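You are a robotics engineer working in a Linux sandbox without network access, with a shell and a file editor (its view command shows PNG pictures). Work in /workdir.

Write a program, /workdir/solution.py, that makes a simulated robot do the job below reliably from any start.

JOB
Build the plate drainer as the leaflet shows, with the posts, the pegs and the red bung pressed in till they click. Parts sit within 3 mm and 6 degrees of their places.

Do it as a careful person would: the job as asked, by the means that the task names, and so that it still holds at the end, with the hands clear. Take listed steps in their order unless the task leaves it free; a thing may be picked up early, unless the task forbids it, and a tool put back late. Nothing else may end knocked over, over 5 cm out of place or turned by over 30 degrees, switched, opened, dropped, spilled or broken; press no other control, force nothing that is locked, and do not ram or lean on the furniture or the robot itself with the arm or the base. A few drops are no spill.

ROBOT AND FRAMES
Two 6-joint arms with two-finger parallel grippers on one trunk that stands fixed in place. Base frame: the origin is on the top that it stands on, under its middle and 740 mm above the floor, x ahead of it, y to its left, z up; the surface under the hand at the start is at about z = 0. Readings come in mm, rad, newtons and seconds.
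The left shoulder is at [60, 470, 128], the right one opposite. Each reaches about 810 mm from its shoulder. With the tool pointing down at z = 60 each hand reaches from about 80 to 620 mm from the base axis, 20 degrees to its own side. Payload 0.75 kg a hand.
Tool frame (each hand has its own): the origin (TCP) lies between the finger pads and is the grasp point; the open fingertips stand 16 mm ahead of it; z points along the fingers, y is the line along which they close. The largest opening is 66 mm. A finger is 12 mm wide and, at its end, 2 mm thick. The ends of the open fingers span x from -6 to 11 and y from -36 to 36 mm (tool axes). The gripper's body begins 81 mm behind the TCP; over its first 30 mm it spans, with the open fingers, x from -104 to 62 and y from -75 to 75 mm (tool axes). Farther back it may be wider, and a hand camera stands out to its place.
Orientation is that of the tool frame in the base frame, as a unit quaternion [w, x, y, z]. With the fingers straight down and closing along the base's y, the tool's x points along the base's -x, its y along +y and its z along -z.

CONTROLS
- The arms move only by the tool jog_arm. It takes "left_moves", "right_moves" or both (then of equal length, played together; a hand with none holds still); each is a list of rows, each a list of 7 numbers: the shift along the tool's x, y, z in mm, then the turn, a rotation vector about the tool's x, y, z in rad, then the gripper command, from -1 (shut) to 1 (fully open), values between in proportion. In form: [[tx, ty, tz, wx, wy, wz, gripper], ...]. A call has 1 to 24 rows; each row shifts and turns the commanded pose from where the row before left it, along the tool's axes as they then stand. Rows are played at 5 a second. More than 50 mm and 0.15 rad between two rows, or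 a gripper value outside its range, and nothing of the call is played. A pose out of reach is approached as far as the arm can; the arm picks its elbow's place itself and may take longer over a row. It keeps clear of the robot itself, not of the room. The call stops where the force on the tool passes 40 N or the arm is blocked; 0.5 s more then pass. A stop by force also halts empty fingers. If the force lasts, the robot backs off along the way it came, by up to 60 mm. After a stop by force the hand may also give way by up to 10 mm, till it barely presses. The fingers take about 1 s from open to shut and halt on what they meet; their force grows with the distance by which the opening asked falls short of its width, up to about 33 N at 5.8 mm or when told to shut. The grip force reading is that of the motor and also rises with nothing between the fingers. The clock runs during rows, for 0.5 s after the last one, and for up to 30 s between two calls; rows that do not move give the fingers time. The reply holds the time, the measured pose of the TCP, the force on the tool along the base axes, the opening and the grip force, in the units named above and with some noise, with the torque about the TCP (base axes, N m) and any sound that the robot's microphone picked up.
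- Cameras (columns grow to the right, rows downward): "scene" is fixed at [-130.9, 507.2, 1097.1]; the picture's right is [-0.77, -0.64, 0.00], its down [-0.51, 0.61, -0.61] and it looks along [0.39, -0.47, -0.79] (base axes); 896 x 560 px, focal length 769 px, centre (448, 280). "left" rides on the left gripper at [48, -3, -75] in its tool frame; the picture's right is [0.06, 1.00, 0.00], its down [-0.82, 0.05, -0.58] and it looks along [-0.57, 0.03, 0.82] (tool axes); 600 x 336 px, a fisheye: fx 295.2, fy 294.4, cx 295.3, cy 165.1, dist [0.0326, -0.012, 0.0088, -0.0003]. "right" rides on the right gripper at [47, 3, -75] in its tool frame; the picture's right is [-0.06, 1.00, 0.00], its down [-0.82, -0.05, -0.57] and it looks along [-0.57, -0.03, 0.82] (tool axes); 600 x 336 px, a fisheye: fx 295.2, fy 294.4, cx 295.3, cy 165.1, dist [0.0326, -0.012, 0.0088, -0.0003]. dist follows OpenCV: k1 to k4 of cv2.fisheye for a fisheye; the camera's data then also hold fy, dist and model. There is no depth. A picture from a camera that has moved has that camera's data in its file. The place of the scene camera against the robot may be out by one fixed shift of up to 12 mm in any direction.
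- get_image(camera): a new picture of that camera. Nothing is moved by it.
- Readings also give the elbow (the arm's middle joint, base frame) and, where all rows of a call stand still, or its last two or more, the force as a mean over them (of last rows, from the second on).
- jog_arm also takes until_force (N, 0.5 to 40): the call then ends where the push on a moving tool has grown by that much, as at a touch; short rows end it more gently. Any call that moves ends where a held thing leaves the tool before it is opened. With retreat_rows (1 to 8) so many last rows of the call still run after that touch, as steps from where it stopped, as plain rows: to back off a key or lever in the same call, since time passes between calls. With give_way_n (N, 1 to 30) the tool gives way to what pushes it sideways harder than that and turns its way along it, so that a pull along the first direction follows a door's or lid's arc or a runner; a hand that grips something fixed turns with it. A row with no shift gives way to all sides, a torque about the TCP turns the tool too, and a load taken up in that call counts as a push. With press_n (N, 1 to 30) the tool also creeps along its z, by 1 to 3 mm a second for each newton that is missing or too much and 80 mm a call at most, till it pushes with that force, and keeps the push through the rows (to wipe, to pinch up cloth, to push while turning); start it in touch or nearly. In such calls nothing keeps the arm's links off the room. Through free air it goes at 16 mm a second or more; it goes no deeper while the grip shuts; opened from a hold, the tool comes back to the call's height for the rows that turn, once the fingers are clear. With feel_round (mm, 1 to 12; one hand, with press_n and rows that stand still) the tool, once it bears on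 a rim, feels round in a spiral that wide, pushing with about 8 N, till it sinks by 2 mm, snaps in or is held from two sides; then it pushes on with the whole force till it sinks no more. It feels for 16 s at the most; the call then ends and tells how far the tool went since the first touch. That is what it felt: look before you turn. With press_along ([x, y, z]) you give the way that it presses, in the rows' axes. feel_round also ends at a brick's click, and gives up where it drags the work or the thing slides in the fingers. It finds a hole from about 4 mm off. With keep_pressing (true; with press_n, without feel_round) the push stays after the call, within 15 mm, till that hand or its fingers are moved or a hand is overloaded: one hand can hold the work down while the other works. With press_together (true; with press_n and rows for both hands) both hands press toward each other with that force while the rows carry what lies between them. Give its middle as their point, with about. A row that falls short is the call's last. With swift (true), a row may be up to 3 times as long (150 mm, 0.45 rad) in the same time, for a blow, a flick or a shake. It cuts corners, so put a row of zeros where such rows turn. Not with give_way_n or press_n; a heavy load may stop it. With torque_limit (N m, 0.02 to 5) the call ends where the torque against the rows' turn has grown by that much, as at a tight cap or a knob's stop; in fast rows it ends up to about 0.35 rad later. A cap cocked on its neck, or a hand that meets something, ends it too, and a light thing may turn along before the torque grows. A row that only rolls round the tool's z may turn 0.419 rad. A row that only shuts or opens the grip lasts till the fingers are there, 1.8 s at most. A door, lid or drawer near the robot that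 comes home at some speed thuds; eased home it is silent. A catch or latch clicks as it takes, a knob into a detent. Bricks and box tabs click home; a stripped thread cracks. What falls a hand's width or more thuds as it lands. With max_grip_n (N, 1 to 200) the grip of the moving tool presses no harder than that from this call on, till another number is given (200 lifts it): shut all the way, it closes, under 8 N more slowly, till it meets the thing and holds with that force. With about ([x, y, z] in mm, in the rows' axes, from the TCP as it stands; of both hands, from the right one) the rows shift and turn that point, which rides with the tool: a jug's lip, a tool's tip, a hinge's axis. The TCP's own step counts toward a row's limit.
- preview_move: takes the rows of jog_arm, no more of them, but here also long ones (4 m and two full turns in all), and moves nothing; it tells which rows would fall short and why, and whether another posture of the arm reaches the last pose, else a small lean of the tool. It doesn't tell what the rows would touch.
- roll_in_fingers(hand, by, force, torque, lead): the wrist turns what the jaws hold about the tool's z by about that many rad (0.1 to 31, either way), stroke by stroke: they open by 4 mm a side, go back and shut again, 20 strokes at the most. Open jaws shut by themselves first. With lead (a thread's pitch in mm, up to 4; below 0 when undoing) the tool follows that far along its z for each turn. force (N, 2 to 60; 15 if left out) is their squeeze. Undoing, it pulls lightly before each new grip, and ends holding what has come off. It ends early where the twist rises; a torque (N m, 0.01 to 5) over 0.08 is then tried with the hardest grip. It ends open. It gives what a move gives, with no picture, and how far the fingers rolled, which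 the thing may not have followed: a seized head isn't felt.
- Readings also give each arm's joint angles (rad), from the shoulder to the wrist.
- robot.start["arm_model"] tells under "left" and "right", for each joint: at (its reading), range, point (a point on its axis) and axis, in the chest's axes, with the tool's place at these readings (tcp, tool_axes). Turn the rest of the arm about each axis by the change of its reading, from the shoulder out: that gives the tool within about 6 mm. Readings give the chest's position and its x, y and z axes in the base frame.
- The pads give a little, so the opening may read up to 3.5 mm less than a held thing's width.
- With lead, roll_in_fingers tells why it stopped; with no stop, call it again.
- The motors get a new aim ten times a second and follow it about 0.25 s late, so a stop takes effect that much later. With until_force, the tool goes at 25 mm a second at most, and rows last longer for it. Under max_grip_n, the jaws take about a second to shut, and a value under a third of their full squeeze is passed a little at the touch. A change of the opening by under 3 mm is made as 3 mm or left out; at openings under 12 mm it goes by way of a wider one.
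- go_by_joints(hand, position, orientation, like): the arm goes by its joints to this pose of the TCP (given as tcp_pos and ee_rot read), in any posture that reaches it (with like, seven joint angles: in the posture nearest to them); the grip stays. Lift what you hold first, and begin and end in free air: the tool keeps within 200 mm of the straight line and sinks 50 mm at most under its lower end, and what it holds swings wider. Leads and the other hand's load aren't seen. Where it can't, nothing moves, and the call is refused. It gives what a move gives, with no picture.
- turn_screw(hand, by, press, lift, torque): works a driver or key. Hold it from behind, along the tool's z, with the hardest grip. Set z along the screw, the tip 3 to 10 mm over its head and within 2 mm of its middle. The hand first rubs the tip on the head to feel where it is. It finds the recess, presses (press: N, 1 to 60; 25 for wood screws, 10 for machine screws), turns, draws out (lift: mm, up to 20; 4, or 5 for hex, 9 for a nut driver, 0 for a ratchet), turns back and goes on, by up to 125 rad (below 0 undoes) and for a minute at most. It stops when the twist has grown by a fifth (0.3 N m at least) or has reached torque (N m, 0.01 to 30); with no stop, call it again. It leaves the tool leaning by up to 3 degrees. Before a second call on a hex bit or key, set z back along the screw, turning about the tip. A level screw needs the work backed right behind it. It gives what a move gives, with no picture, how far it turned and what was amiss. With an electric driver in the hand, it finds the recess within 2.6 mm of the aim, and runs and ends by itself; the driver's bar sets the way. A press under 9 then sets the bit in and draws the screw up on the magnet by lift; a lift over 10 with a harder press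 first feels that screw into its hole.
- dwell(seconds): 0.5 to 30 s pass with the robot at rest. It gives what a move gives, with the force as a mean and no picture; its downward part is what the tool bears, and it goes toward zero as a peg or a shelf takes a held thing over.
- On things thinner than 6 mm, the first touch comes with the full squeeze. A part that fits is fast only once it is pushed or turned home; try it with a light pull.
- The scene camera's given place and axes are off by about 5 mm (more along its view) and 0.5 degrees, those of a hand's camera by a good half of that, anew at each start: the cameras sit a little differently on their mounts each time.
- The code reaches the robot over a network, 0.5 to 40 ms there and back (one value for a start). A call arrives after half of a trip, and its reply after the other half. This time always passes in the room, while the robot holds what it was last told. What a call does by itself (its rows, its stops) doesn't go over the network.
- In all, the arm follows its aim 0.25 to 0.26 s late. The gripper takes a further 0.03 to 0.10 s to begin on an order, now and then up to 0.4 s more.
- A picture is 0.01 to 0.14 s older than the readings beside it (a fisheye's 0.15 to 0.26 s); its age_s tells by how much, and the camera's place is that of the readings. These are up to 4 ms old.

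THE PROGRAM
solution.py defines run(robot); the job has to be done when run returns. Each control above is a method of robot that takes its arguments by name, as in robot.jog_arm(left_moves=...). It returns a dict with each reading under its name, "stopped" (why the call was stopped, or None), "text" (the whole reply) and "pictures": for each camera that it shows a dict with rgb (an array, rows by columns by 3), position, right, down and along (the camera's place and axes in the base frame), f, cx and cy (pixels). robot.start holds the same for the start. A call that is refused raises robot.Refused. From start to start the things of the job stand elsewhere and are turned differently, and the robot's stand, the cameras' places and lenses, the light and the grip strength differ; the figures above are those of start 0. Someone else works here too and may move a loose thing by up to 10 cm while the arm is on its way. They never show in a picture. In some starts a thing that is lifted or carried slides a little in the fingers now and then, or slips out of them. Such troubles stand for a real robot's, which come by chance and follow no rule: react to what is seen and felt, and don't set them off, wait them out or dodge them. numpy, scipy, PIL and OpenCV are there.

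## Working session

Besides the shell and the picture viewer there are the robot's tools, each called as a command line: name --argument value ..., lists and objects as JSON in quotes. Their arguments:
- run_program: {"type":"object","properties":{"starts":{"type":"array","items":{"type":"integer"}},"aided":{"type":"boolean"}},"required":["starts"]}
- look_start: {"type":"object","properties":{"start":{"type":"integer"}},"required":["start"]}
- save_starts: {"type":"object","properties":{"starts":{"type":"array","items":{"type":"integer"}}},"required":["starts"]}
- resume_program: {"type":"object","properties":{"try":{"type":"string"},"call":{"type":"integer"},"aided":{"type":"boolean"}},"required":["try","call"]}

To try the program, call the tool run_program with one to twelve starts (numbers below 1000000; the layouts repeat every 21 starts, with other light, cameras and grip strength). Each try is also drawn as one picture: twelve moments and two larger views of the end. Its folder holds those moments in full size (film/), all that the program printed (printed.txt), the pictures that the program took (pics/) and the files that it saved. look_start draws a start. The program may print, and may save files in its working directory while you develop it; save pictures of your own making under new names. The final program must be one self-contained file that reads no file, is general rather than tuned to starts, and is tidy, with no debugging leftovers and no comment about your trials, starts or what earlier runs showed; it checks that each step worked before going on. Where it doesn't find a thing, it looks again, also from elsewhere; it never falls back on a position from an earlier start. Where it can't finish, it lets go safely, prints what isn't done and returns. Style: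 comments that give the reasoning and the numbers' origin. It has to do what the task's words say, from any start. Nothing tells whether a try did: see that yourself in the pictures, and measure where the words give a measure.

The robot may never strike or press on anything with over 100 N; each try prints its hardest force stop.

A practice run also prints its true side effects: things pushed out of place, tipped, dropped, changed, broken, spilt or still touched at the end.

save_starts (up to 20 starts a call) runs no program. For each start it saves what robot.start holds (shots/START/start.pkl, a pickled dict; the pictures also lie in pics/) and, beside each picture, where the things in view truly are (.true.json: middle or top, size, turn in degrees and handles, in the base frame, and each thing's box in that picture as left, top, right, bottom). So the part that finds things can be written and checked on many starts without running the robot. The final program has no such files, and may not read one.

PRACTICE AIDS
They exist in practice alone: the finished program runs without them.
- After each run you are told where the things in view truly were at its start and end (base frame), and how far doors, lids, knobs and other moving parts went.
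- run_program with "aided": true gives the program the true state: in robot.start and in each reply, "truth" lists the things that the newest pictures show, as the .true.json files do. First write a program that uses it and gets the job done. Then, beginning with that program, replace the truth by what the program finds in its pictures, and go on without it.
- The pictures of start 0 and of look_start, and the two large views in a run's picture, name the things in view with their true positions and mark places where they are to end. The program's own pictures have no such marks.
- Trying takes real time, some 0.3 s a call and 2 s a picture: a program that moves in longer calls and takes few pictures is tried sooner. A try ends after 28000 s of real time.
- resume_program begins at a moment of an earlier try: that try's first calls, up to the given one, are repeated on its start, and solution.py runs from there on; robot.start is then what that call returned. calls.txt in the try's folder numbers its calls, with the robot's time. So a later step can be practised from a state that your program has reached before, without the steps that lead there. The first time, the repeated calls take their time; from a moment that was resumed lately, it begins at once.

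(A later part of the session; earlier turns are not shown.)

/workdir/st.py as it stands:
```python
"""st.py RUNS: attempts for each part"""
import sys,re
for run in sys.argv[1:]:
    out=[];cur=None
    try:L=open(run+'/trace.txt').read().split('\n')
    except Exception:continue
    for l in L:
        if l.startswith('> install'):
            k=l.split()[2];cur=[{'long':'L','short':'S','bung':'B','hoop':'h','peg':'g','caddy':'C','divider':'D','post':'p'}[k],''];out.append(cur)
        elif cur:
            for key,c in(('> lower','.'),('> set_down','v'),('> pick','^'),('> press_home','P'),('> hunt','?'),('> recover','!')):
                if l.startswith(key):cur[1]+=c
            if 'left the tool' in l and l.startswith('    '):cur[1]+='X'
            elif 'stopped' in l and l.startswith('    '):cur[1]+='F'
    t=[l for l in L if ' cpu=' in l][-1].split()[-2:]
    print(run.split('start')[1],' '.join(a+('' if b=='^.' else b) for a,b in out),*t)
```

run_program --starts '[104,112,113,114,115,116,117,118,119,120,121,122]'

```text
start 104: the program ran to its end; ended at 1113 s after 855 calls; force stops 0; side effects: none; picture: runs/026_start104/film.png
truly, at the start (base frame, mm): drainer base middle [395.0, -194.0, 16.0], turned -89.0 degrees; plate hoop middle [352.0, 174.0, 52.0], turned -93.0 degrees; plate hoop middle [350.0, 144.0, 52.0], turned -93.0 degrees; plate hoop middle [349.0, 114.0, 52.0], turned -93.0 degrees; plate hoop middle [348.0, 84.0, 52.0], turned -93.0 degrees; plate hoop middle [346.0, 54.0, 52.0], turned -93.0 degrees; plate hoop middle [345.0, 24.0, 52.0], turned -93.0 degrees; spoon caddy middle [542.0, -516.0, 43.0], turned -4.0 degrees; caddy divider middle [353.0, 204.0, 81.0], turned -3.0 degrees; long rail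 middle [239.0, -109.0, 5.0], turned -96.0 degrees; short rail middle [454.0, 152.0, 5.0], turned -89.0 degrees; long rail middle [128.0, -127.0, 5.0], turned -109.0 degrees; short rail middle [622.0, 151.0, 5.0], turned 140.0 degrees; drain bung middle [148.0, 240.0, 13.0], turned -26.0 degrees; corner post middle [240.0, -400.0, 60.0], turned -87.0 degrees; corner post middle [242.0, -445.0, 60.0], turned -87.0 degrees
truly, at the end (base frame, mm): drainer base middle [394.0, -194.0, 16.0], turned -88.0 degrees; plate hoop middle [395.0, -228.0, 56.0], turned -88.0 degrees; plate hoop middle [394.0, -200.0, 56.0], turned -88.0 degrees; plate hoop middle [393.0, -176.0, 56.0], turned -88.0 degrees; plate hoop middle [392.0, -150.0, 56.0], turned -88.0 degrees; plate hoop middle [392.0, -122.0, 56.0], turned -88.0 degrees; plate hoop middle [391.0, -99.0, 56.0], turned 92.0 degrees; spoon caddy middle [364.0, -285.0, 51.0], turned -89.0 degrees; caddy divider middle [364.0, -286.0, 61.0], turned 91.0 degrees; long rail middle [310.0, -196.0, 103.0], turned -88.0 degrees; short rail middle [389.0, -60.0, 113.0], turned 2.0 degrees; long rail middle [477.0, -192.0, 103.0], turned -88.0 degrees; short rail middle [397.0, -327.0, 113.0], turned -178.0 degrees; drain bung middle [390.0, -66.0, 22.0], turned 106.0 degrees; corner post middle [314.0, -330.0, 66.0], turned -30.0 degrees; corner post middle [482.0, -325.0, 66.0], turned 151.0 degrees
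real 1976 rss 176 cpu 110

start 112: the program ran to its end; ended at 1097 s after 805 calls; force stops 0; side effects: none; picture: runs/026_start112/film.png
truly, at the start (base frame, mm): drainer base middle [410.0, -187.0, 16.0], turned -87.0 degrees; plate hoop middle [321.0, 191.0, 52.0], turned -93.0 degrees; plate hoop middle [320.0, 161.0, 52.0], turned -93.0 degrees; plate hoop middle [318.0, 131.0, 52.0], turned -93.0 degrees; plate hoop middle [316.0, 101.0, 52.0], turned -93.0 degrees; plate hoop middle [315.0, 71.0, 52.0], turned -93.0 degrees; plate hoop middle [313.0, 41.0, 52.0], turned -93.0 degrees; spoon caddy middle [500.0, -505.0, 43.0], turned -174.0 degrees; caddy divider middle [323.0, 220.0, 81.0], turned -3.0 degrees; long rail middle [160.0, 106.0, 5.0], turned 88.0 degrees; short rail middle [425.0, 143.0, 5.0], turned 86.0 degrees; long rail middle [120.0, -232.0, 5.0], turned 89.0 degrees; short rail middle [501.0, 153.0, 5.0], turned -74.0 degrees; drain bung middle [235.0, -39.0, 13.0], turned 2.0 degrees; corner post middle [343.0, -414.0, 60.0], turned -93.0 degrees; corner post middle [341.0, -459.0, 60.0], turned -93.0 degrees
truly, at the end (base frame, mm): drainer base middle [412.0, -184.0, 16.0], turned -87.0 degrees; plate hoop middle [413.0, -218.0, 56.0], turned -87.0 degrees; plate hoop middle [412.0, -192.0, 56.0], turned -87.0 degrees; plate hoop middle [411.0, -164.0, 56.0], turned -87.0 degrees; plate hoop middle [409.0, -140.0, 56.0], turned -87.0 degrees; plate hoop middle [408.0, -114.0, 56.0], turned -87.0 degrees; plate hoop middle [406.0, -88.0, 56.0], turned -87.0 degrees; spoon caddy middle [386.0, -276.0, 51.0], turned 93.0 degrees; caddy divider middle [386.0, -276.0, 61.0], turned -87.0 degrees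; long rail middle [496.0, -180.0, 103.0], turned 93.0 degrees; short rail middle [405.0, -50.0, 113.0], turned 3.0 degrees; long rail middle [328.0, -189.0, 103.0], turned 93.0 degrees; short rail middle [419.0, -318.0, 113.0], turned -177.0 degrees; drain bung middle [405.0, -56.0, 22.0], turned 78.0 degrees; corner post middle [335.0, -323.0, 66.0], turned -29.0 degrees; corner post middle [488.0, -46.0, 66.0], turned -145.0 degrees
Fitting a long rail: the long rail is not where it was seen.
real 1987 rss 259 cpu 146

start 113: the program ran to its end; ended at 1053 s after 791 calls; force stops 0; side effects: none; picture: runs/026_start113/film.png
truly, at the start (base frame, mm): drainer base middle [385.0, -185.0, 16.0], turned -83.0 degrees; plate hoop middle [326.0, 167.0, 52.0], turned -90.0 degrees; plate hoop middle [326.0, 137.0, 52.0], turned -90.0 degrees; plate hoop middle [326.0, 107.0, 52.0], turned -90.0 degrees; plate hoop middle [326.0, 77.0, 52.0], turned -90.0 degrees; plate hoop middle [327.0, 47.0, 52.0], turned -90.0 degrees; plate hoop middle [327.0, 17.0, 52.0], turned -90.0 degrees; spoon caddy middle [511.0, -493.0, 43.0], turned -101.0 degrees; caddy divider middle [326.0, 197.0, 81.0], turned 0.0 degrees; long rail middle [155.0, 148.0, 5.0], turned 79.0 degrees; short rail middle [482.0, 164.0, 5.0], turned -116.0 degrees; long rail middle [106.0, -190.0, 5.0], turned 118.0 degrees; short rail middle [610.0, 167.0, 5.0], turned 106.0 degrees; drain bung middle [252.0, 269.0, 13.0], turned 165.0 degrees; corner post middle [196.0, -381.0, 60.0], turned -91.0 degrees; corner post middle [195.0, -426.0, 60.0], turned -91.0 degrees
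truly, at the end (base frame, mm): drainer base middle [385.0, -185.0, 16.0], turned -84.0 degrees; plate hoop middle [389.0, -219.0, 56.0], turned -84.0 degrees; plate hoop middle [385.0, -193.0, 56.0], turned -83.0 degrees; plate hoop middle [382.0, -167.0, 56.0], turned -84.0 degrees; plate hoop middle [380.0, -142.0, 56.0], turned -84.0 degrees; plate hoop middle [377.0, -116.0, 56.0], turned -84.0 degrees; plate hoop middle [374.0, -88.0, 56.0], turned 96.0 degrees; spoon caddy middle [362.0, -277.0, 51.0], turned -84.0 degrees; caddy divider middle [361.0, -277.0, 61.0], turned 96.0 degrees; long rail middle [301.0, -194.0, 103.0], turned 96.0 degrees; short rail middle [370.0, -52.0, 113.0], turned 6.0 degrees; long rail middle [468.0, -175.0, 103.0], turned 96.0 degrees; short rail middle [399.0, -318.0, 113.0], turned -174.0 degrees; drain bung middle [370.0, -58.0, 22.0], turned -110.0 degrees; corner post middle [316.0, -328.0, 66.0], turned 172.0 degrees; corner post middle [483.0, -309.0, 66.0], turned 173.0 degrees
real 1935 rss 174 cpu 108

start 114: the program ran to its end; ended at 1004 s after 781 calls; force stops 0; side effects: none; picture: runs/026_start114/film.png
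truly, at the start (base frame, mm): drainer base middle [398.0, -172.0, 16.0], turned -97.0 degrees; plate hoop middle [324.0, 186.0, 52.0], turned -106.0 degrees; plate hoop middle [316.0, 157.0, 52.0], turned -106.0 degrees; plate hoop middle [307.0, 129.0, 52.0], turned -106.0 degrees; plate hoop middle [299.0, 100.0, 52.0], turned -106.0 degrees; plate hoop middle [290.0, 71.0, 52.0], turned -106.0 degrees; plate hoop middle [282.0, 42.0, 52.0], turned -106.0 degrees; spoon caddy middle [550.0, -492.0, 43.0], turned 77.0 degrees; caddy divider middle [332.0, 215.0, 81.0], turned -16.0 degrees; long rail middle [146.0, -11.0, 5.0], turned -81.0 degrees; short rail middle [427.0, 168.0, 5.0], turned -95.0 degrees; long rail middle [229.0, -231.0, 5.0], turned -90.0 degrees; short rail middle [600.0, 150.0, 5.0], turned 67.0 degrees; drain bung middle [235.0, 333.0, 13.0], turned -41.0 degrees; corner post middle [291.0, -433.0, 60.0], turned -82.0 degrees; corner post middle [297.0, -478.0, 60.0], turned -82.0 degrees
truly, at the end (base frame, mm): drainer base middle [399.0, -174.0, 16.0], turned -98.0 degrees; plate hoop middle [395.0, -207.0, 56.0], turned -98.0 degrees; plate hoop middle [398.0, -180.0, 56.0], turned -98.0 degrees; plate hoop middle [401.0, -155.0, 56.0], turned -98.0 degrees; plate hoop middle [405.0, -130.0, 56.0], turned -98.0 degrees; plate hoop middle [408.0, -104.0, 56.0], turned -98.0 degrees; plate hoop middle [412.0, -79.0, 56.0], turned -98.0 degrees; spoon caddy middle [356.0, -259.0, 51.0], turned 82.0 degrees; caddy divider middle [357.0, -258.0, 61.0], turned -98.0 degrees; long rail middle [483.0, -185.0, 103.0], turned 82.0 degrees; short rail middle [418.0, -41.0, 113.0], turned 172.0 degrees; long rail middle [316.0, -163.0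, 103.0], turned -98.0 degrees; short rail middle [381.0, -306.0, 113.0], turned 172.0 degrees; drain bung middle [416.0, -46.0, 22.0], turned -177.0 degrees; corner post middle [334.0, -30.0, 66.0], turned 37.0 degrees; corner post middle [464.0, -318.0, 66.0], turned 114.0 degrees
real 1781 rss 174 cpu 103

start 115: the program ran to its end; ended at 1918 s after 1194 calls; force stops 0; side effects: none; picture: runs/026_start115/film.png
truly, at the start (base frame, mm): drainer base middle [378.0, -185.0, 16.0], turned -92.0 degrees; plate hoop middle [284.0, 157.0, 52.0], turned -89.0 degrees; plate hoop middle [285.0, 127.0, 52.0], turned -89.0 degrees; plate hoop middle [285.0, 97.0, 52.0], turned -89.0 degrees; plate hoop middle [286.0, 67.0, 52.0], turned -89.0 degrees; plate hoop middle [286.0, 37.0, 52.0], turned -89.0 degrees; plate hoop middle [286.0, 7.0, 52.0], turned -89.0 degrees; spoon caddy middle [505.0, -480.0, 43.0], turned -145.0 degrees; caddy divider middle [284.0, 187.0, 81.0], turned 1.0 degrees; long rail middle [99.0, 36.0, 5.0], turned -82.0 degrees; short rail middle [556.0, 183.0, 5.0], turned -174.0 degrees; long rail middle [122.0, -261.0, 5.0], turned -39.0 degrees; short rail middle [514.0, -82.0, 5.0], turned 91.0 degrees; drain bung middle [573.0, 237.0, 13.0], turned 173.0 degrees; corner post middle [328.0, -385.0, 60.0], turned -93.0 degrees; corner post middle [325.0, -430.0, 60.0], turned -93.0 degrees
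truly, at the end (base frame, mm): drainer base middle [379.0, -184.0, 16.0], turned -92.0 degrees; plate hoop middle [378.0, -216.0, 56.0], turned -92.0 degrees; plate hoop middle [378.0, -192.0, 56.0], turned -92.0 degrees; plate hoop middle [379.0, -166.0, 56.0], turned -92.0 degrees; plate hoop middle [380.0, -140.0, 56.0], turned -92.0 degrees; plate hoop middle [381.0, -114.0, 56.0], turned -92.0 degrees; plate hoop middle [382.0, -88.0, 56.0], turned 88.0 degrees; spoon caddy middle [345.0, -272.0, 51.0], turned 88.0 degrees; caddy divider middle [345.0, -271.0, 61.0], turned -92.0 degrees; long rail middle [295.0, -180.0, 103.0], turned -92.0 degrees; short rail middle [374.0, -318.0, 113.0], turned -2.0 degrees; long rail middle [463.0, -186.0, 103.0], turned 88.0 degrees; short rail middle [383.0, -50.0, 113.0], turned 178.0 degrees; drain bung middle [383.0, -56.0, 22.0], turned 107.0 degrees; corner post middle [291.0, -315.0, 66.0], turned -92.0 degrees; corner post middle [299.0, -47.0, 66.0], turned -77.0 degrees
Fitting a long rail: the long rail is not where it was seen.
Fitting a short rail: the short rail is not where it was seen.
Fitting a short rail: the short rail is not where it was seen.
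Fitting a short rail: the short rail is not where it was seen.
real 3132 rss 281 cpu 445

start 116: the program ran to its end; ended at 1127 s after 801 calls; force stops 0; side effects: none; picture: runs/026_start116/film.png
truly, at the start (base frame, mm): drainer base middle [386.0, -181.0, 16.0], turned -89.0 degrees; plate hoop middle [225.0, 185.0, 52.0], turned -75.0 degrees; plate hoop middle [232.0, 156.0, 52.0], turned -75.0 degrees; plate hoop middle [240.0, 127.0, 52.0], turned -75.0 degrees; plate hoop middle [247.0, 98.0, 52.0], turned -75.0 degrees; plate hoop middle [255.0, 69.0, 52.0], turned -75.0 degrees; plate hoop middle [262.0, 40.0, 52.0], turned -75.0 degrees; spoon caddy middle [504.0, -498.0, 43.0], turned -41.0 degrees; caddy divider middle [217.0, 214.0, 81.0], turned 15.0 degrees; long rail middle [122.0, -205.0, 5.0], turned 66.0 degrees; short rail middle [146.0, 294.0, 5.0], turned 12.0 degrees; long rail middle [247.0, -337.0, 5.0], turned -89.0 degrees; short rail middle [455.0, 180.0, 5.0], turned 75.0 degrees; drain bung middle [369.0, 52.0, 13.0], turned -137.0 degrees; corner post middle [307.0, -433.0, 60.0], turned -85.0 degrees; corner post middle [311.0, -478.0, 60.0], turned -85.0 degrees
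truly, at the end (base frame, mm): drainer base middle [385.0, -182.0, 16.0], turned -89.0 degrees; plate hoop middle [386.0, -216.0, 56.0], turned -89.0 degrees; plate hoop middle [385.0, -190.0, 56.0], turned -89.0 degrees; plate hoop middle [385.0, -164.0, 56.0], turned -89.0 degrees; plate hoop middle [384.0, -138.0, 56.0], turned -89.0 degrees; plate hoop middle [384.0, -113.0, 56.0], turned -89.0 degrees; plate hoop middle [384.0, -84.0, 56.0], turned -89.0 degrees; spoon caddy middle [356.0, -271.0, 51.0], turned -89.0 degrees; caddy divider middle [356.0, -270.0, 61.0], turned 91.0 degrees; long rail middle [470.0, -181.0, 103.0], turned 91.0 degrees; short rail middle [387.0, -316.0, 113.0], turned -179.0 degrees; long rail middle [302.0, -182.0, 103.0], turned -89.0 degrees; short rail middle [384.0, -47.0, 113.0], turned 1.0 degrees; drain bung middle [383.0, -54.0, 22.0], turned -159.0 degrees; corner post middle [471.0, -314.0, 66.0], turned -105.0 degrees; corner post middle [467.0, -46.0, 66.0], turned -125.0 degrees
Fitting a caddy: the right arm stopped in row 4 (right hand): the held thing left the tool; the commanded pose is now the measured one.
real 2027 rss 279 cpu 198

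start 117: the program ran to its end; ended at 996 s after 758 calls; force stops 0; side effects: none; picture: runs/026_start117/film.png
truly, at the start (base frame, mm): drainer base middle [368.0, -169.0, 16.0], turned -89.0 degrees; plate hoop middle [328.0, 175.0, 52.0], turned -87.0 degrees; plate hoop middle [330.0, 145.0, 52.0], turned -87.0 degrees; plate hoop middle [332.0, 115.0, 52.0], turned -87.0 degrees; plate hoop middle [334.0, 85.0, 52.0], turned -87.0 degrees; plate hoop middle [335.0, 55.0, 52.0], turned -87.0 degrees; plate hoop middle [337.0, 25.0, 52.0], turned -87.0 degrees; spoon caddy middle [388.0, -457.0, 43.0], turned 131.0 degrees; caddy divider middle [327.0, 205.0, 81.0], turned 3.0 degrees; long rail middle [237.0, -53.0, 5.0], turned -91.0 degrees; short rail middle [433.0, 108.0, 5.0], turned -98.0 degrees; long rail middle [87.0, -214.0, 5.0], turned -105.0 degrees; short rail middle [504.0, 17.0, 5.0], turned 86.0 degrees; drain bung middle [227.0, 145.0, 13.0], turned -133.0 degrees; corner post middle [255.0, -402.0, 60.0], turned -106.0 degrees; corner post middle [242.0, -445.0, 60.0], turned -106.0 degrees
truly, at the end (base frame, mm): drainer base middle [368.0, -168.0, 16.0], turned -89.0 degrees; plate hoop middle [369.0, -202.0, 56.0], turned -89.0 degrees; plate hoop middle [368.0, -176.0, 56.0], turned -89.0 degrees; plate hoop middle [368.0, -151.0, 56.0], turned -89.0 degrees; plate hoop middle [366.0, -124.0, 56.0], turned -89.0 degrees; plate hoop middle [366.0, -98.0, 56.0], turned -89.0 degrees; plate hoop middle [365.0, -72.0, 56.0], turned -89.0 degrees; spoon caddy middle [337.0, -259.0, 51.0], turned 91.0 degrees; caddy divider middle [336.0, -259.0, 61.0], turned -89.0 degrees; long rail middle [284.0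, -171.0, 103.0], turned 91.0 degrees; short rail middle [364.0, -35.0, 113.0], turned 1.0 degrees; long rail middle [451.0, -167.0, 103.0], turned -89.0 degrees; short rail middle [371.0, -302.0, 113.0], turned 1.0 degrees; drain bung middle [365.0, -40.0, 22.0], turned 138.0 degrees; corner post middle [281.0, -36.0, 66.0], turned -59.0 degrees; corner post middle [455.0, -301.0, 66.0], turned 165.0 degrees
real 1758 rss 174 cpu 100

start 118: the program ran to its end; ended at 991 s after 766 calls; force stops 0; side effects: none; picture: runs/026_start118/film.png
truly, at the start (base frame, mm): drainer base middle [398.0, -159.0, 16.0], turned -83.0 degrees; plate hoop middle [313.0, 199.0, 52.0], turned -90.0 degrees; plate hoop middle [313.0, 169.0, 52.0], turned -90.0 degrees; plate hoop middle [313.0, 139.0, 52.0], turned -90.0 degrees; plate hoop middle [312.0, 109.0, 52.0], turned -90.0 degrees; plate hoop middle [312.0, 79.0, 52.0], turned -90.0 degrees; plate hoop middle [312.0, 49.0, 52.0], turned -90.0 degrees; spoon caddy middle [475.0, -406.0, 43.0], turned -172.0 degrees; caddy divider middle [313.0, 229.0, 81.0], turned 0.0 degrees; long rail middle [186.0, 33.0, 5.0], turned 78.0 degrees; short rail middle [461.0, 116.0, 5.0], turned -92.0 degrees; long rail middle [205.0, -325.0, 5.0], turned -96.0 degrees; short rail middle [602.0, 137.0, 5.0], turned -12.0 degrees; drain bung middle [402.0, 116.0, 13.0], turned -135.0 degrees; corner post middle [291.0, -368.0, 60.0], turned -99.0 degrees; corner post middle [285.0, -412.0, 60.0], turned -99.0 degrees
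truly, at the end (base frame, mm): drainer base middle [398.0, -159.0, 16.0], turned -83.0 degrees; plate hoop middle [401.0, -193.0, 56.0], turned -83.0 degrees; plate hoop middle [399.0, -169.0, 56.0], turned -83.0 degrees; plate hoop middle [395.0, -141.0, 56.0], turned -83.0 degrees; plate hoop middle [393.0, -115.0, 56.0], turned -84.0 degrees; plate hoop middle [390.0, -89.0, 56.0], turned -84.0 degrees; plate hoop middle [386.0, -64.0, 56.0], turned -84.0 degrees; spoon caddy middle [376.0, -252.0, 51.0], turned 96.0 degrees; caddy divider middle [377.0, -252.0, 61.0], turned 96.0 degrees; long rail middle [481.0, -150.0, 103.0], turned 97.0 degrees; short rail middle [382.0, -26.0, 113.0], turned 7.0 degrees; long rail middle [314.0, -169.0, 103.0], turned -84.0 degrees; short rail middle [413.0, -292.0, 113.0], turned 6.0 degrees; drain bung middle [383.0, -32.0, 22.0], turned -38.0 degrees; corner post middle [299.0, -36.0, 66.0], turned 67.0 degrees; corner post middle [496.0, -283.0, 66.0], turned 171.0 degrees
real 1841 rss 170 cpu 106

start 119: the program ran to its end; ended at 986 s after 756 calls; force stops 0; side effects: none; picture: runs/026_start119/film.png
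truly, at the start (base frame, mm): drainer base middle [419.0, -181.0, 16.0], turned -92.0 degrees; plate hoop middle [333.0, 195.0, 52.0], turned -89.0 degrees; plate hoop middle [334.0, 165.0, 52.0], turned -89.0 degrees; plate hoop middle [334.0, 135.0, 52.0], turned -89.0 degrees; plate hoop middle [335.0, 105.0, 52.0], turned -89.0 degrees; plate hoop middle [336.0, 75.0, 52.0], turned -89.0 degrees; plate hoop middle [336.0, 45.0, 52.0], turned -89.0 degrees; spoon caddy middle [509.0, -481.0, 43.0], turned -71.0 degrees; caddy divider middle [332.0, 225.0, 81.0], turned 1.0 degrees; long rail middle [166.0, -92.0, 5.0], turned -114.0 degrees; short rail middle [455.0, 87.0, 5.0], turned -90.0 degrees; long rail middle [181.0, -388.0, 5.0], turned -89.0 degrees; short rail middle [540.0, 151.0, 5.0], turned -112.0 degrees; drain bung middle [147.0, 142.0, 13.0], turned 5.0 degrees; corner post middle [366.0, -428.0, 60.0], turned -127.0 degrees; corner post middle [339.0, -464.0, 60.0], turned -127.0 degrees
truly, at the end (base frame, mm): drainer base middle [420.0, -180.0, 16.0], turned -93.0 degrees; plate hoop middle [418.0, -214.0, 56.0], turned -93.0 degrees; plate hoop middle [419.0, -188.0, 56.0], turned -93.0 degrees; plate hoop middle [420.0, -162.0, 56.0], turned -93.0 degrees; plate hoop middle [422.0, -136.0, 56.0], turned -93.0 degrees; plate hoop middle [423.0, -110.0, 56.0], turned -92.0 degrees; plate hoop middle [424.0, -85.0, 56.0], turned -93.0 degrees; spoon caddy middle [384.0, -268.0, 51.0], turned -93.0 degrees; caddy divider middle [385.0, -267.0, 61.0], turned -93.0 degrees; long rail middle [503.0, -184.0, 103.0], turned -92.0 degrees; short rail middle [414.0, -314.0, 113.0], turned 177.0 degrees; long rail middle [335.0, -176.0,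 103.0], turned -93.0 degrees; short rail middle [425.0, -47.0, 113.0], turned -3.0 degrees; drain bung middle [425.0, -53.0, 22.0], turned -33.0 degrees; corner post middle [510.0, -50.0, 66.0], turned -13.0 degrees; corner post middle [497.0, -318.0, 66.0], turned 144.0 degrees
real 1857 rss 172 cpu 109

start 120: the program ran to its end; ended at 1053 s after 824 calls; force stops 0; side effects: none; picture: runs/026_start120/film.png
truly, at the start (base frame, mm): drainer base middle [413.0, -154.0, 16.0], turned -89.0 degrees; plate hoop middle [261.0, 210.0, 52.0], turned -82.0 degrees; plate hoop middle [265.0, 180.0, 52.0], turned -82.0 degrees; plate hoop middle [270.0, 150.0, 52.0], turned -82.0 degrees; plate hoop middle [274.0, 120.0, 52.0], turned -82.0 degrees; plate hoop middle [278.0, 91.0, 52.0], turned -82.0 degrees; plate hoop middle [282.0, 61.0, 52.0], turned -82.0 degrees; spoon caddy middle [320.0, -539.0, 43.0], turned -100.0 degrees; caddy divider middle [257.0, 239.0, 81.0], turned 8.0 degrees; long rail middle [112.0, 180.0, 5.0], turned -67.0 degrees; short rail middle [492.0, 145.0, 5.0], turned 91.0 degrees; long rail middle [191.0, -329.0, 5.0], turned 83.0 degrees; short rail middle [619.0, 168.0, 5.0], turned 93.0 degrees; drain bung middle [395.0, 144.0, 13.0], turned 163.0 degrees; corner post middle [372.0, -348.0, 60.0], turned -87.0 degrees; corner post middle [374.0, -393.0, 60.0], turned -87.0 degrees
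truly, at the end (base frame, mm): drainer base middle [412.0, -154.0, 16.0], turned -88.0 degrees; plate hoop middle [413.0, -188.0, 56.0], turned -89.0 degrees; plate hoop middle [412.0, -162.0, 56.0], turned -88.0 degrees; plate hoop middle [411.0, -136.0, 56.0], turned -88.0 degrees; plate hoop middle [411.0, -108.0, 56.0], turned -88.0 degrees; plate hoop middle [410.0, -84.0, 56.0], turned -88.0 degrees; plate hoop middle [409.0, -58.0, 56.0], turned -88.0 degrees; spoon caddy middle [383.0, -246.0, 51.0], turned 92.0 degrees; caddy divider middle [383.0, -245.0, 61.0], turned 91.0 degrees; long rail middle [329.0, -156.0, 103.0], turned -88.0 degrees; short rail middle [408.0, -20.0, 113.0], turned -178.0 degrees; long rail middle [496.0, -152.0, 103.0], turned -89.0 degrees; short rail middle [416.0, -287.0, 113.0], turned 2.0 degrees; drain bung middle [408.0, -26.0, 22.0], turned 143.0 degrees; corner post middle [332.0, -290.0, 66.0], turned 46.0 degrees; corner post middle [324.0, -22.0, 66.0], turned 32.0 degrees
real 1878 rss 170 cpu 104

start 121: the program ran to its end; ended at 1105 s after 861 calls; force stops 0; side effects: none; picture: runs/026_start121/film.png
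truly, at the start (base frame, mm): drainer base middle [393.0, -195.0, 16.0], turned -93.0 degrees; plate hoop middle [356.0, 181.0, 52.0], turned -92.0 degrees; plate hoop middle [355.0, 151.0, 52.0], turned -92.0 degrees; plate hoop middle [353.0, 121.0, 52.0], turned -92.0 degrees; plate hoop middle [352.0, 91.0, 52.0], turned -92.0 degrees; plate hoop middle [351.0, 61.0, 52.0], turned -92.0 degrees; plate hoop middle [350.0, 31.0, 52.0], turned -92.0 degrees; spoon caddy middle [531.0, -538.0, 43.0], turned -114.0 degrees; caddy divider middle [357.0, 211.0, 81.0], turned -2.0 degrees; long rail middle [199.0, -5.0, 5.0], turned -84.0 degrees; short rail middle [448.0, 236.0, 5.0], turned 94.0 degrees; long rail middle [121.0, -195.0, 5.0], turned 100.0 degrees; short rail middle [629.0, 145.0, 5.0], turned 39.0 degrees; drain bung middle [234.0, 179.0, 13.0], turned 42.0 degrees; corner post middle [303.0, -429.0, 60.0], turned -89.0 degrees; corner post middle [304.0, -474.0, 60.0], turned -89.0 degrees
truly, at the end (base frame, mm): drainer base middle [393.0, -195.0, 16.0], turned -93.0 degrees; plate hoop middle [391.0, -229.0, 56.0], turned -93.0 degrees; plate hoop middle [393.0, -203.0, 56.0], turned -93.0 degrees; plate hoop middle [393.0, -177.0, 56.0], turned -93.0 degrees; plate hoop middle [395.0, -151.0, 56.0], turned -93.0 degrees; plate hoop middle [396.0, -124.0, 56.0], turned -93.0 degrees; plate hoop middle [397.0, -99.0, 56.0], turned 87.0 degrees; spoon caddy middle [357.0, -283.0, 51.0], turned -93.0 degrees; caddy divider middle [357.0, -282.0, 61.0], turned 87.0 degrees; long rail middle [309.0, -191.0, 103.0], turned -93.0 degrees; short rail middle [399.0, -62.0, 113.0], turned -3.0 degrees; long rail middle [477.0, -199.0, 103.0],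 turned 87.0 degrees; short rail middle [386.0, -329.0, 113.0], turned 177.0 degrees; drain bung middle [398.0, -67.0, 22.0], turned -59.0 degrees; corner post middle [470.0, -333.0, 66.0], turned -63.0 degrees; corner post middle [483.0, -65.0, 66.0], turned -137.0 degrees
real 1957 rss 171 cpu 103

start 122: the program ran to its end; ended at 1244 s after 986 calls; force stops 0; side effects: none; picture: runs/026_start122/film.png
truly, at the start (base frame, mm): drainer base middle [371.0, -162.0, 16.0], turned -92.0 degrees; plate hoop middle [316.0, 196.0, 52.0], turned -88.0 degrees; plate hoop middle [317.0, 166.0, 52.0], turned -88.0 degrees; plate hoop middle [318.0, 136.0, 52.0], turned -88.0 degrees; plate hoop middle [319.0, 106.0, 52.0], turned -88.0 degrees; plate hoop middle [320.0, 76.0, 52.0], turned -88.0 degrees; plate hoop middle [321.0, 46.0, 52.0], turned -88.0 degrees; spoon caddy middle [458.0, -428.0, 43.0], turned -87.0 degrees; caddy divider middle [315.0, 226.0, 81.0], turned 2.0 degrees; long rail middle [113.0, -245.0, 5.0], turned 107.0 degrees; short rail middle [451.0, 157.0, 5.0], turned -87.0 degrees; long rail middle [217.0, -373.0, 5.0], turned -98.0 degrees; short rail middle [642.0, 154.0, 5.0], turned 144.0 degrees; drain bung middle [167.0, 114.0, 13.0], turned -1.0 degrees; corner post middle [282.0, -365.0, 60.0], turned -86.0 degrees; corner post middle [285.0, -410.0, 60.0], turned -86.0 degrees
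truly, at the end (base frame, mm): drainer base middle [371.0, -162.0, 16.0], turned -92.0 degrees; plate hoop middle [369.0, -196.0, 56.0], turned -92.0 degrees; plate hoop middle [370.0, -170.0, 56.0], turned -92.0 degrees; plate hoop middle [371.0, -144.0, 56.0], turned -92.0 degrees; plate hoop middle [372.0, -118.0, 56.0], turned -92.0 degrees; plate hoop middle [373.0, -92.0, 56.0], turned -92.0 degrees; plate hoop middle [374.0, -66.0, 56.0], turned -92.0 degrees; spoon caddy middle [336.0, -250.0, 51.0], turned 88.0 degrees; caddy divider middle [336.0, -249.0, 61.0], turned -93.0 degrees; long rail middle [286.0, -159.0, 103.0], turned 88.0 degrees; short rail middle [375.0, -28.0, 113.0], turned -2.0 degrees; long rail middle [455.0, -164.0, 103.0], turned -92.0 degrees; short rail middle [366.0, -295.0, 113.0], turned 178.0 degrees; drain bung middle [375.0, -34.0, 22.0], turned -28.0 degrees; corner post middle [450.0, -299.0, 66.0], turned -138.0 degrees; corner post middle [291.0, -25.0, 66.0], turned -168.0 degrees
Fitting a caddy: the caddy is not where it was seen.
real 2242 rss 255 cpu 170
```

```bash
cd /workdir; cp -r src old/src_026; python3 st.py runs/026* | cut -c1-250; grep -n '^>\|^!\|^<' runs/026_start115/trace.txt | awk '/install long rail/{f=1} f' | grep -v 'watch\|lower\|press\|shows_in' | cut -c1-150 | head -120; python3 ov.py w=600 runs/026_start115 12 13 2>&1 | tail -2; ls runs/026_start115/film
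```

```text
104 B h h h h h h g g C D^^.... p p p p L L S^.. S^v^. t=1107.7 cpu=110
112 B h h h h h h g g C^.. D^^. p p p p L L^!?^. S S^v^. t=1091.7 cpu=145
113 B h h h h h h g^.. g C D^^... p p p p L L S S^v^. t=1047.6 cpu=108
114 B h h h h h h g g C D^^. p p p^.. p L L S S^v^. t=998.9 cpu=102
115 B h h h h h h g^.. g C D^^. p p p p L^!?^. L S^!?^!?^v^. S^!?^v^. t=1912.4 cpu=444
116 B h h h h h h g g C^X!?^. D^^. p p p p L L S S^v^. t=1121.6 cpu=198
117 B h h h h h h g g C D^^. p p p p L L S S^v^. t=991.0 cpu=100
118 B h h h h h h g g C D^^. p p p p L L S S^v^. t=985.6 cpu=106
119 B h h h h h h g g C D^^. p p p p L L S S^v^. t=980.5 cpu=108
120 B h h h h h h g g C^.... D^^. p p p p L L S S^v^. t=1047.9 cpu=104
121 B h h h h h h g g C^... D^^..... p p p p L L S S^v^. t=1099.7 cpu=103
122 B h h h h h h g g C^!?^........... D^^.. p p p p L L S S^v^. t=1238.7 cpu=170
761:> install long rail #716 t=1026.1 cpu=185
762:> pick right long rail grasp[27]  #716 t=1026.1 cpu=186
763:> reach_for right long rail grasp[27]  #717 t=1032.3 cpu=186
766:> confirm long rail #720 t=1037.8 cpu=186
770:< confirm False
771:!  reach_for the long rail is not where it was seen
772:!  pick the long rail is not where it was seen
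773:> recover #728 t=1052.7 cpu=187
774:> hunt long rail #728 t=1052.7 cpu=188
775:> rummage long rail   #737 t=1067.0 cpu=189
780:< rummage True
781:> rummage long rail   #746 t=1095.5 cpu=204
786:< rummage True
787:> pick right long rail grasp[2]  #746 t=1095.5 cpu=219
788:> reach_for right long rail grasp[2]  #746 t=1095.5 cpu=219
790:< reach_for [-0.89  0.35 -0.32 -0.   -0.    0.  ]
791:> fit long rail long rail  #755 t=1120.9 cpu=219
820:< fit False
821:> inspect long rail long rail #778 t=1147.2 cpu=221
826:< inspect (np.float64(0.30184036454074153), np.float64(0.6493727678480616), np.float64(0.002857199347431862))
827:> install long rail #780 t=1147.2 cpu=221
828:> pick right long rail grasp[19]  #780 t=1147.2 cpu=222
829:> reach_for right long rail grasp[19]  #781 t=1152.0 cpu=222
831:< reach_for [-0.27 -1.1  -0.15  0.   -0.    0.  ]
832:> fit long rail long rail  #790 t=1162.7 cpu=222
864:< fit False
865:> inspect long rail long rail #813 t=1187.5 cpu=224
870:< inspect (np.float64(0.44756314098890226), np.float64(0.5238398744716524), np.float64(0.0022974853048043295))
871:> install short rail #815 t=1187.5 cpu=225
872:> pick right short rail grasp[0]  #815 t=1187.5 cpu=226
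873:> reach_for right short rail grasp[0]  #816 t=1193.2 cpu=226
876:> confirm short rail #819 t=1197.4 cpu=227
880:< confirm False
881:!  reach_for the short rail is not where it was seen
882:!  pick the short rail is not where it was seen
883:> recover #826 t=1211.2 cpu=228
884:> hunt short rail #826 t=1211.2 cpu=228
885:> rummage short rail   #861 t=1259.9 cpu=235
888:< rummage False
889:> rummage short rail   #871 t=1281.9 cpu=240
893:< rummage False
894:> rummage short rail   #879 t=1298.7 cpu=248
899:< rummage True
900:> pick right short rail grasp[2]  #879 t=1298.7 cpu=262
901:> reach_for right short rail grasp[2]  #880 t=1316.4 cpu=262
904:> confirm short rail #884 t=1325.3 cpu=262
908:< confirm False
909:!  reach_for the short rail is not where it was seen
910:!  pick the short rail is not where it was seen
911:> recover #892 t=1338.5 cpu=263
912:> hunt short rail #892 t=1338.5 cpu=264
913:> rummage short rail   #900 t=1349.0 cpu=266
917:< rummage False
918:> rummage short rail   #908 t=1369.4 cpu=273
923:< rummage True
924:> pick left short rail grasp[50]  #908 t=1369.4 cpu=290
925:> reach_for left short rail grasp[50]  #910 t=1394.9 cpu=291
927:< reach_for [ 1.14  0.39  1.22 -0.    0.   -0.  ]
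928:> set_down short rail  #921 t=1408.2 cpu=292
930:> pick left short rail grasp[5]  #932 t=1424.5 cpu=293
931:> reach_for left short rail grasp[5]  #932 t=1424.5 cpu=293
933:< reach_for [-0.58  0.8  -0.03 -0.   -0.   -0.  ]
934:> fit short rail short rail  #941 t=1437.6 cpu=293
962:< fit False
963:> inspect short rail short rail #965 t=1462.2 cpu=295
967:< inspect (np.float64(0.602918851705275), np.float64(0.12614306577135032), np.float64(0.0008407389197006849))
968:> install short rail #967 t=1462.2 cpu=296
969:> pick right short rail grasp[]  #967 t=1462.2 cpu=302
970:> reach_for right short rail grasp[]  #968 t=1474.0 cpu=302
973:> confirm short rail #972 t=1483.9 cpu=303
976:< confirm False
977:!  reach_for the short rail is not where it was seen
978:!  pick the short rail is not where it was seen
979:> recover #977 t=1492.2 cpu=304
980:> hunt short rail #977 t=1492.2 cpu=304
981:> rummage short rail   #987 t=1510.4 cpu=306
986:< rummage False
987:> rummage short rail   #998 t=1540.2 cpu=326
990:< rummage False
991:> rummage short rail   #1007 t=1569.5 cpu=336
995:< rummage False
996:> rummage short rail   #1015 t=1589.7 cpu=345
1001:< rummage False
1002:> rummage short rail   #1048 t=1654.4 cpu=367
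1006:< rummage True
1007:> rummage short rail   #1118 t=1763.0 cpu=387
1010:< rummage False
1011:> rummage short rail   #1126 t=1777.6 cpu=392
1016:< rummage False
1017:> rummage short rail   #1134 t=1808.3 cpu=411
1022:< rummage True
1023:> rummage short rail   #1142 t=1831.3 cpu=425
1028:< rummage True
1029:> pick left short rail grasp[0]  #1142 t=1831.3 cpu=441
1030:> reach_for left short rail grasp[0]  #1142 t=1831.3 cpu=441
1032:< reach_for [ 0.04  0.51 -0.59 -0.01  0.01 -0.  ]
1033:> set_down short rail  #1151 t=1859.8 cpu=441
1035:> pick right short rail grasp[0]  #1161 t=1873.3 cpu=442
1036:> reach_for right short rail grasp[0]  #1162 t=1876.8 cpu=442
1038:< reach_for [-0.23 -0.91 -0.09 -0.    0.    0.  ]
1039:> fit short rail short rail  #1171 t=1887.7 cpu=443
1065:< fit False
1066:> inspect short rail short rail #1191 t=1912.4 cpu=444
1071:< inspect (np.float64(1.1507239897914554), np.float64(0.10134593642892152), np.float64(0.0005027924906948734))
                                                                    ~~~~^^^^^^^^^^^^^^^^^^^^^^^^^^^^^^
FileNotFoundError: [Errno 2] No such file or directory: 'runs/026_start115/ov/0012.pkl'
00_0s.png
01_66s.png
02_105s.png
03_204s.png
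04_326s.png
05_454s.png
06_627s.png
07_858s.png
08_1121s.png
09_1394s.png
10_1637s.png
11_1918s.png
```

```bash
cd /workdir; sed -n 30,300p src/77_survey.py
```

```text
            nudges = draws @ ways
            at = points @ Rotation.from_rotvec(nudges[:, 3:]).as_matrix().transpose(0, 2, 1) + nudges[:, None, :3]
            return self.maps[blur][tuple(np.clip((at - self.corner) // self.CELL, 0, self.SIZE - 1).astype(int).T)].mean(0)

        apart, sizes = min(0.45 * shape.radius, 25), np.repeat([100, shape.radius], 3)[list(free)]
        best = climb(np.c_[shifts / 100, turns.as_rotvec()][:, list(free)], scores, sizes,
                     [(3, 0, apart, 40)] + [(3, 9, apart, 30)] * 3 + [(1.5, 5, apart, 20)] * 3 + [(0.7, 2, apart, 12)] * 3)
        lever = carry(inverse(attitude)) @ ways.T / sizes * np.where(sizes == 100, 5, apart / 2)
        return [(score, nudge(draw @ ways) @ attitude, lever @ lever.T) for score, draw in zip(scores(best, 0.7), best)]


class Surveyor(Bench):
    # High over the table and between the shoulders, where nothing that stands on it can be met:
    # the tool's position, then its yaw and pitch. Together they show all that the arms can reach.
    OVERVIEWS = {"right": [((200, -240, 290), (10, -22)), ((270, -240, 310), (5, -3)), ((330, -250, 340), (0, 13)),
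                           ((290, -330, 320), (-75, 5)), ((250, -130, 300), (70, 0))],
                 "left": [((200, 160, 270), (-10, -20)), ((260, 150, 290), (-5, -2)), ((320, 150, 320), (0, 14)),
                          ((290, 260, 310), (60, 8)), ((260, 100, 300), (-75, 5))]}
    NOWHERE = shift(x=-1000)        # where things are charted till they are found

    def overview(self, swing=0.0):
        photos = []
        for arm in self.right, self.left:
            self.park(self.other(arm))
            for position, (yaw, pitch) in self.OVERVIEWS[arm.side]:
                with suppress(Trouble):
                    self.travel(arm, arm.solve(pose(position, pointing(yaw + swing, pitch))))
                    photos.append(arm.photograph())
        return photos

    def close_up(self, arm, point, distance, unlike=(), rolls=(0,)):
        """A picture of a point from a posture unlike some earlier pictures', or None."""
        self.park(self.other(arm))
        fresh = (angles for angles in self.viewpoints(arm, point, distance, rolls=rolls)
                 if all(photo.arm is not arm or np.linalg.norm((angles - photo.angles) * (1, 1, 1, 1, 1, 0.5)) > 0.75
                        for photo in unlike))
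        return arm.photograph() if self.look_from(arm, fresh) else None

    def arm_by(self, point):
        """The arm to look at a point with: an empty one, and of those the nearer."""
        return min(self.arms, key=lambda arm: (len(self.contents(arm)), abs(arm.chain.points[0, 1] - point[1])))

    def sightings(self, thing, photos):
        """Where the paints of a thing, or of what it holds, suggest that it stands: (photo, pose)."""
        shape, members = self.whole(thing)
        bodies, (low, high) = {}, shape.bounds + [[-12], [12]]
        for member in members:
            if member.kind.paint:
                points = moved(inverse(thing.place) @ member.place, member.kind.painted)
                bodies[member.kind.paint] = np.vstack([bodies.get(member.kind.paint, points[:0]), points])
        corners = np.array([(low[0], low[1], 0), (high[0], low[1], 0), (high[0], high[1], 0), (low[0], high[1], 0)])
        halo = np.vstack([Shape.between(a, b, sum(high[:2] - low[:2]) / 14)[0] for a, b in zip(corners, np.roll(corners, 1, 0))])
        swing = 0.25 if thing.kind is LEAFLET else np.pi       # a leaflet faces its reader
        found = [(score, photo, place) for photo in photos
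                 for score, place in photo.scan(inverse(photo.camera), bodies, halo, photo.arm.wood, swing)]
        found = sorted((f for f in found if f[0] > 0.1 and self.vacant(thing, f[2])), key=lambda f: -f[0])
        return [f[1:] for f in found[:6]]

    def vacant(self, thing, place):
        """Whether a thing could stand at a place, going by the others known."""
        middle = np.array([[*moved(place, thing.kind.shape.middle)[:2], 3, 0]])
        return all(other.kind.shape.gap(moved_balls(inverse(other.place), middle), 9) > 8
                   for other in self.known if other.root is not thing)

    def find(self, thing, photos):
        """Look for a thing anywhere on the table in some pictures, and chart it."""
        def put(place, mm, degrees):
            thing.seat = on_table(*place[:2, 3], heading(place))
            self.chart.enter(thing, flat(mm, degrees))

        candidates, last = [], thing.seat
        for photo, place in self.sightings(thing, photos):
            # Paint alone doesn't tell which way round these stand.
            for turn in {BASE: (0, 180), BLOCK: (0, 180), CADDY: (0, 30, 60, 90, 120, 150)}.get(thing.kind, (0,)):
                put(place @ spin(Z, turn * DEG), 8, 10 if thing.kind is CADDY else 5)
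                candidates += [fit for fit in self.measure(thing, [photo]) if fit.support > 0.5]
            if any(fit.support > 0.7 and fit.count >= 60 for fit in candidates):
                break
        for fit in sorted(candidates, key=lambda candidate: -candidate.merit):
            put(fit.photo.camera @ fit.place, 100, 30)
            if self.chart.absorb(thing, fit):
                for other in photos:
                    if other is not fit.photo:
                        self.see(thing, other)
                thing.lost = False
                return True
        thing.seat = last
        return False

    def find_room(self, photos):
        """The table ends where its wood gives way to the paler walls along a whole line."""
        xs, ys = np.arange(180, 1000, 3.0), np.arange(400, -900, -3.0)
        grid, blueness = np.dstack(np.meshgrid(xs, ys, 0, indexing="ij")), np.full((len(xs), len(ys)), np.nan)
        for photo in photos:
            seen = moved(inverse(photo.camera), grid)
            pixels = photo.project(seen).astype(np.float32)
            tint = cv2.remap(photo.tints[..., 0], pixels, None, cv2.INTER_LINEAR) - photo.arm.wood[0]
            # A spot that looks like wood from anywhere is wood; from elsewhere it may be hidden.
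            blueness = np.fmin(blueness, np.where(photo.shows(pixels) & (np.linalg.norm(seen, axis=2) < 750), tint, np.nan))

        def edge(lines, places):
            level = np.array([np.nanpercentile(line, 12) if np.isfinite(line).sum() > 40 else np.nan
                              for line in np.clip(lines, -0.03, 0.2)])
            steps = [level[i + 2:i + 12].min() - level[i - 8:i - 1].max() for i in range(8, len(level) - 12)]
            return places[8 + np.nanargmax(steps)]

        beyond_arm = ys < self.right.chain.points[0, 1]
        right = edge(blueness.T[beyond_arm], ys[beyond_arm])
        room = self.add(ROOM, on_table(edge(blueness[:, ys > right], xs), right, 0), flat(5, 1.5))
        for photo in photos:
            self.see(room, photo, 0.3)

    def find_leaflets(self, photos):
        """A leaflet's printed lines look like its side edges, so all the pictures together say where those are."""
        for leaflet in self.expect(LEAFLET), self.expect(LEAFLET):
            places = [place @ shift(y=y) for _, place in self.sightings(leaflet, photos) for y in (-100, 0, 100)]
            guesses = [(place, spread((8, 30, 0), (0, 0, 3))) for place in places
                       if all(np.linalg.norm((place - other.place)[:2, 3]) > 433 for other in self.known if other.kind is LEAFLET)]
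            leaflet.lost = not (guesses and self.rummage(leaflet, photos, guesses))

    def expect(self, kind):
        """Chart a thing that has yet to be found, with what comes packed in it."""
        thing = self.add(kind, self.NOWHERE, flat(100, 30))
        thing.lost = True
        for part, seat in PACKED.get(kind, ()):
            self.add(part, seat, spread(0.2, 0.3), thing).fast = True
        return thing

    def heaps(self, part, photos, spot):
        """Rough (pose, doubt) pairs for a part that may lie any way up near a spot, going by its paint."""
        paint, shape = part.kind.paint or GREY, part.kind.shape
        # Light and shade make any colourless thing look like any other, and a leaflet pictures all the parts.
        alike = (None, BLACK, GREY, WHITE) if paint in (BLACK, GREY, WHITE) else (paint,)
        unlike = [thing for thing in self.known
                  if thing.kind in PACKED or (thing.kind is not LEAFLET and thing.kind.paint not in alike)]
        cloud = Cloud(spot, [(photo, photo.stain(paint, photo.arm.wood, self.in_front(photo, unlike))) for photo in photos])
        found = [heap for rest in part.kind.rests for heap in cloud.search(shape, rest, [0, 1, 5])]
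        found += cloud.search(shape, shift(*-shape.middle), range(6))[:8]
        best = max(score for score, _, _ in found)
        return [(place, doubt) for score, place, doubt in found if score > max(0.15, 0.6 * best)]

    def rummage(self, thing, photos, guesses):
        """Chart a thing at whichever of some (pose, doubt) pairs the edges in several pictures agree
        on best. Returns whether they agree well."""
        def put(place, doubt):
            thing.seat = place
            self.chart.enter(thing, doubt)

        def odds(guess):
            put(*guess)
            fits = self.measure(thing, photos)
            # Each direction in which the pose is free adds merit by chance.
            return sum(fit.merit for fit in fits) - 3 * np.linalg.matrix_rank(guess[1])

        best = max(guesses, key=odds)
        if thing.kind.grasps:
            # Paint and outline are much the same for a part that is turned over: try those ways too.
            put(*best)
            fit = max(self.measure(thing, photos), key=lambda fit: fit.merit, default=None)
            place = fit.photo.camera @ fit.place if fit else best[0]
            best = max([best] + [(place @ turn, spread(4, 5)) for turn in thing.kind.overturns], key=odds)
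        put(*best)
        return sum(self.accept(thing, self.measure(thing, photos), 0.45).values()) >= 2

    def circle(self, point, distances):
        """Pictures of a point from several sides."""
        photos = []
        for distance in distances:
            photo = self.close_up(self.arm_by(point), point, distance, photos, (-15, 0, 15))
            photos += [photo] * (photo is not None)
        return photos

    def trace_part(self, part, spot):
        """Look for a part near a spot, and again from closer to where it seems to be."""
        for distances in (330, 300, 360, 280), (230, 260, 200, 240):
            photos = self.circle(spot, distances)
            guesses = self.heaps(part, photos, spot) if len(photos) > 1 else []
            if not guesses:
                return False
            sure, spot = self.rummage(part, photos, guesses), moved(part.place, part.kind.shape.middle)
        return sure

    def trace_holder(self, holder, spot, last):
        photos = self.circle(spot, (330, 300, 360, 280))
        guesses = [(last @ spin(Z, turn * DEG), flat(45, 10)) for turn in (0, 25, -25)]
        near = np.linalg.norm(last[:3, 3] - spot) < 100
        return ((near and self.rummage(holder, photos, guesses)) or self.find(holder, photos)) and self.confirm(holder, photos)

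    def hunt(self, thing):
        """Look for a thing that is lost: round its last place, if it had one, then everywhere."""
        last, middle = thing.place, moved(thing.place, thing.kind.shape.middle)
        spots = [np.array([x, y, 30.0]) for x in (140, 340, 540) for y in range(300, -600, -200)]
        if middle[0] > -500:
            spots = [np.r_[middle[:2], 30]] + sorted(spots, key=lambda spot: np.linalg.norm(spot - middle))
        for spot in spots:
            thing.lost = True
            if self.trace_part(thing, spot) if thing.kind.grasps else self.trace_holder(thing, spot, last):
                thing.lost = False
                return self.square(thing)
        thing.seat, thing.lost = last, True
        raise Missing(f"the {thing.kind.name} can't be found")

    def square(self, thing):
        """Of the poses in which a thing looks the same, chart the handiest: a rail face up, a rod's y level."""
        turn, up = IDENTITY, thing.place[2, :3]
        if thing.kind in (LONG_RAIL, SHORT_RAIL) and up[2] < 0:
            turn = shift(z=2 * thing.kind.shape.middle[2]) @ spin(X, np.pi)
        elif len(thing.kind.turns) > 2:
            turn = spin(Z, np.arctan2(up[1], up[0]))
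        thing.seat = thing.seat @ turn
        self.chart.enter(thing, spread(2, 2))

    def confirm(self, thing, unlike=()):
        """Check from close by that a thing is where the chart has it, and what it seemed."""
        photos, middle = list(unlike), moved(thing.place, self.whole(thing)[0].middle)
        for distance in (240, 300, 200):
            photo = self.close_up(self.arm_by(middle), middle, distance, photos)
            if photo and self.see(thing, photo, 0.52):
                return True
            photos += [photo] * (photo is not None)
        return False

    def calibrate(self, base):
        """Pictures of the base from varied postures pin down the errors of each arm."""
        for arm, further in (self.left, 40), (self.right, 0):
            photos = []
            for x, distance in (0, 290), (-40, 260), (40, 300), (0, 240):
                point = moved(base.place, (x if arm is self.right else -60, 0, 16))
                photo = self.close_up(arm, point, distance + further, photos, rolls=(-22, 0, 22))
                if photo and self.see(base, photo):
                    photos.append(photo)

    def survey(self):
        for arm in self.arms:
            arm.find_fingers()
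        base = self.expect(BASE)
        for swing in (0, 20, -20):
            photos = self.overview(swing)
            if self.find(base, photos):
                break
        else:
            raise Trouble("the base can't be found")
        self.find_room(photos)
        self.find_leaflets(photos)
        for kind in (STAND, BLOCK, CADDY, BUNG, LONG_RAIL, LONG_RAIL, SHORT_RAIL, SHORT_RAIL):
            self.find(self.expect(kind), photos)
        self.calibrate(base)
        for thing in self.things:
            if thing.holder is None and thing.kind not in (TRUNK, ROOM, LEAFLET, BASE) and (thing.lost or not self.confirm(thing)):
                with suppress(Missing):
                    self.hunt(thing)
        return base
```

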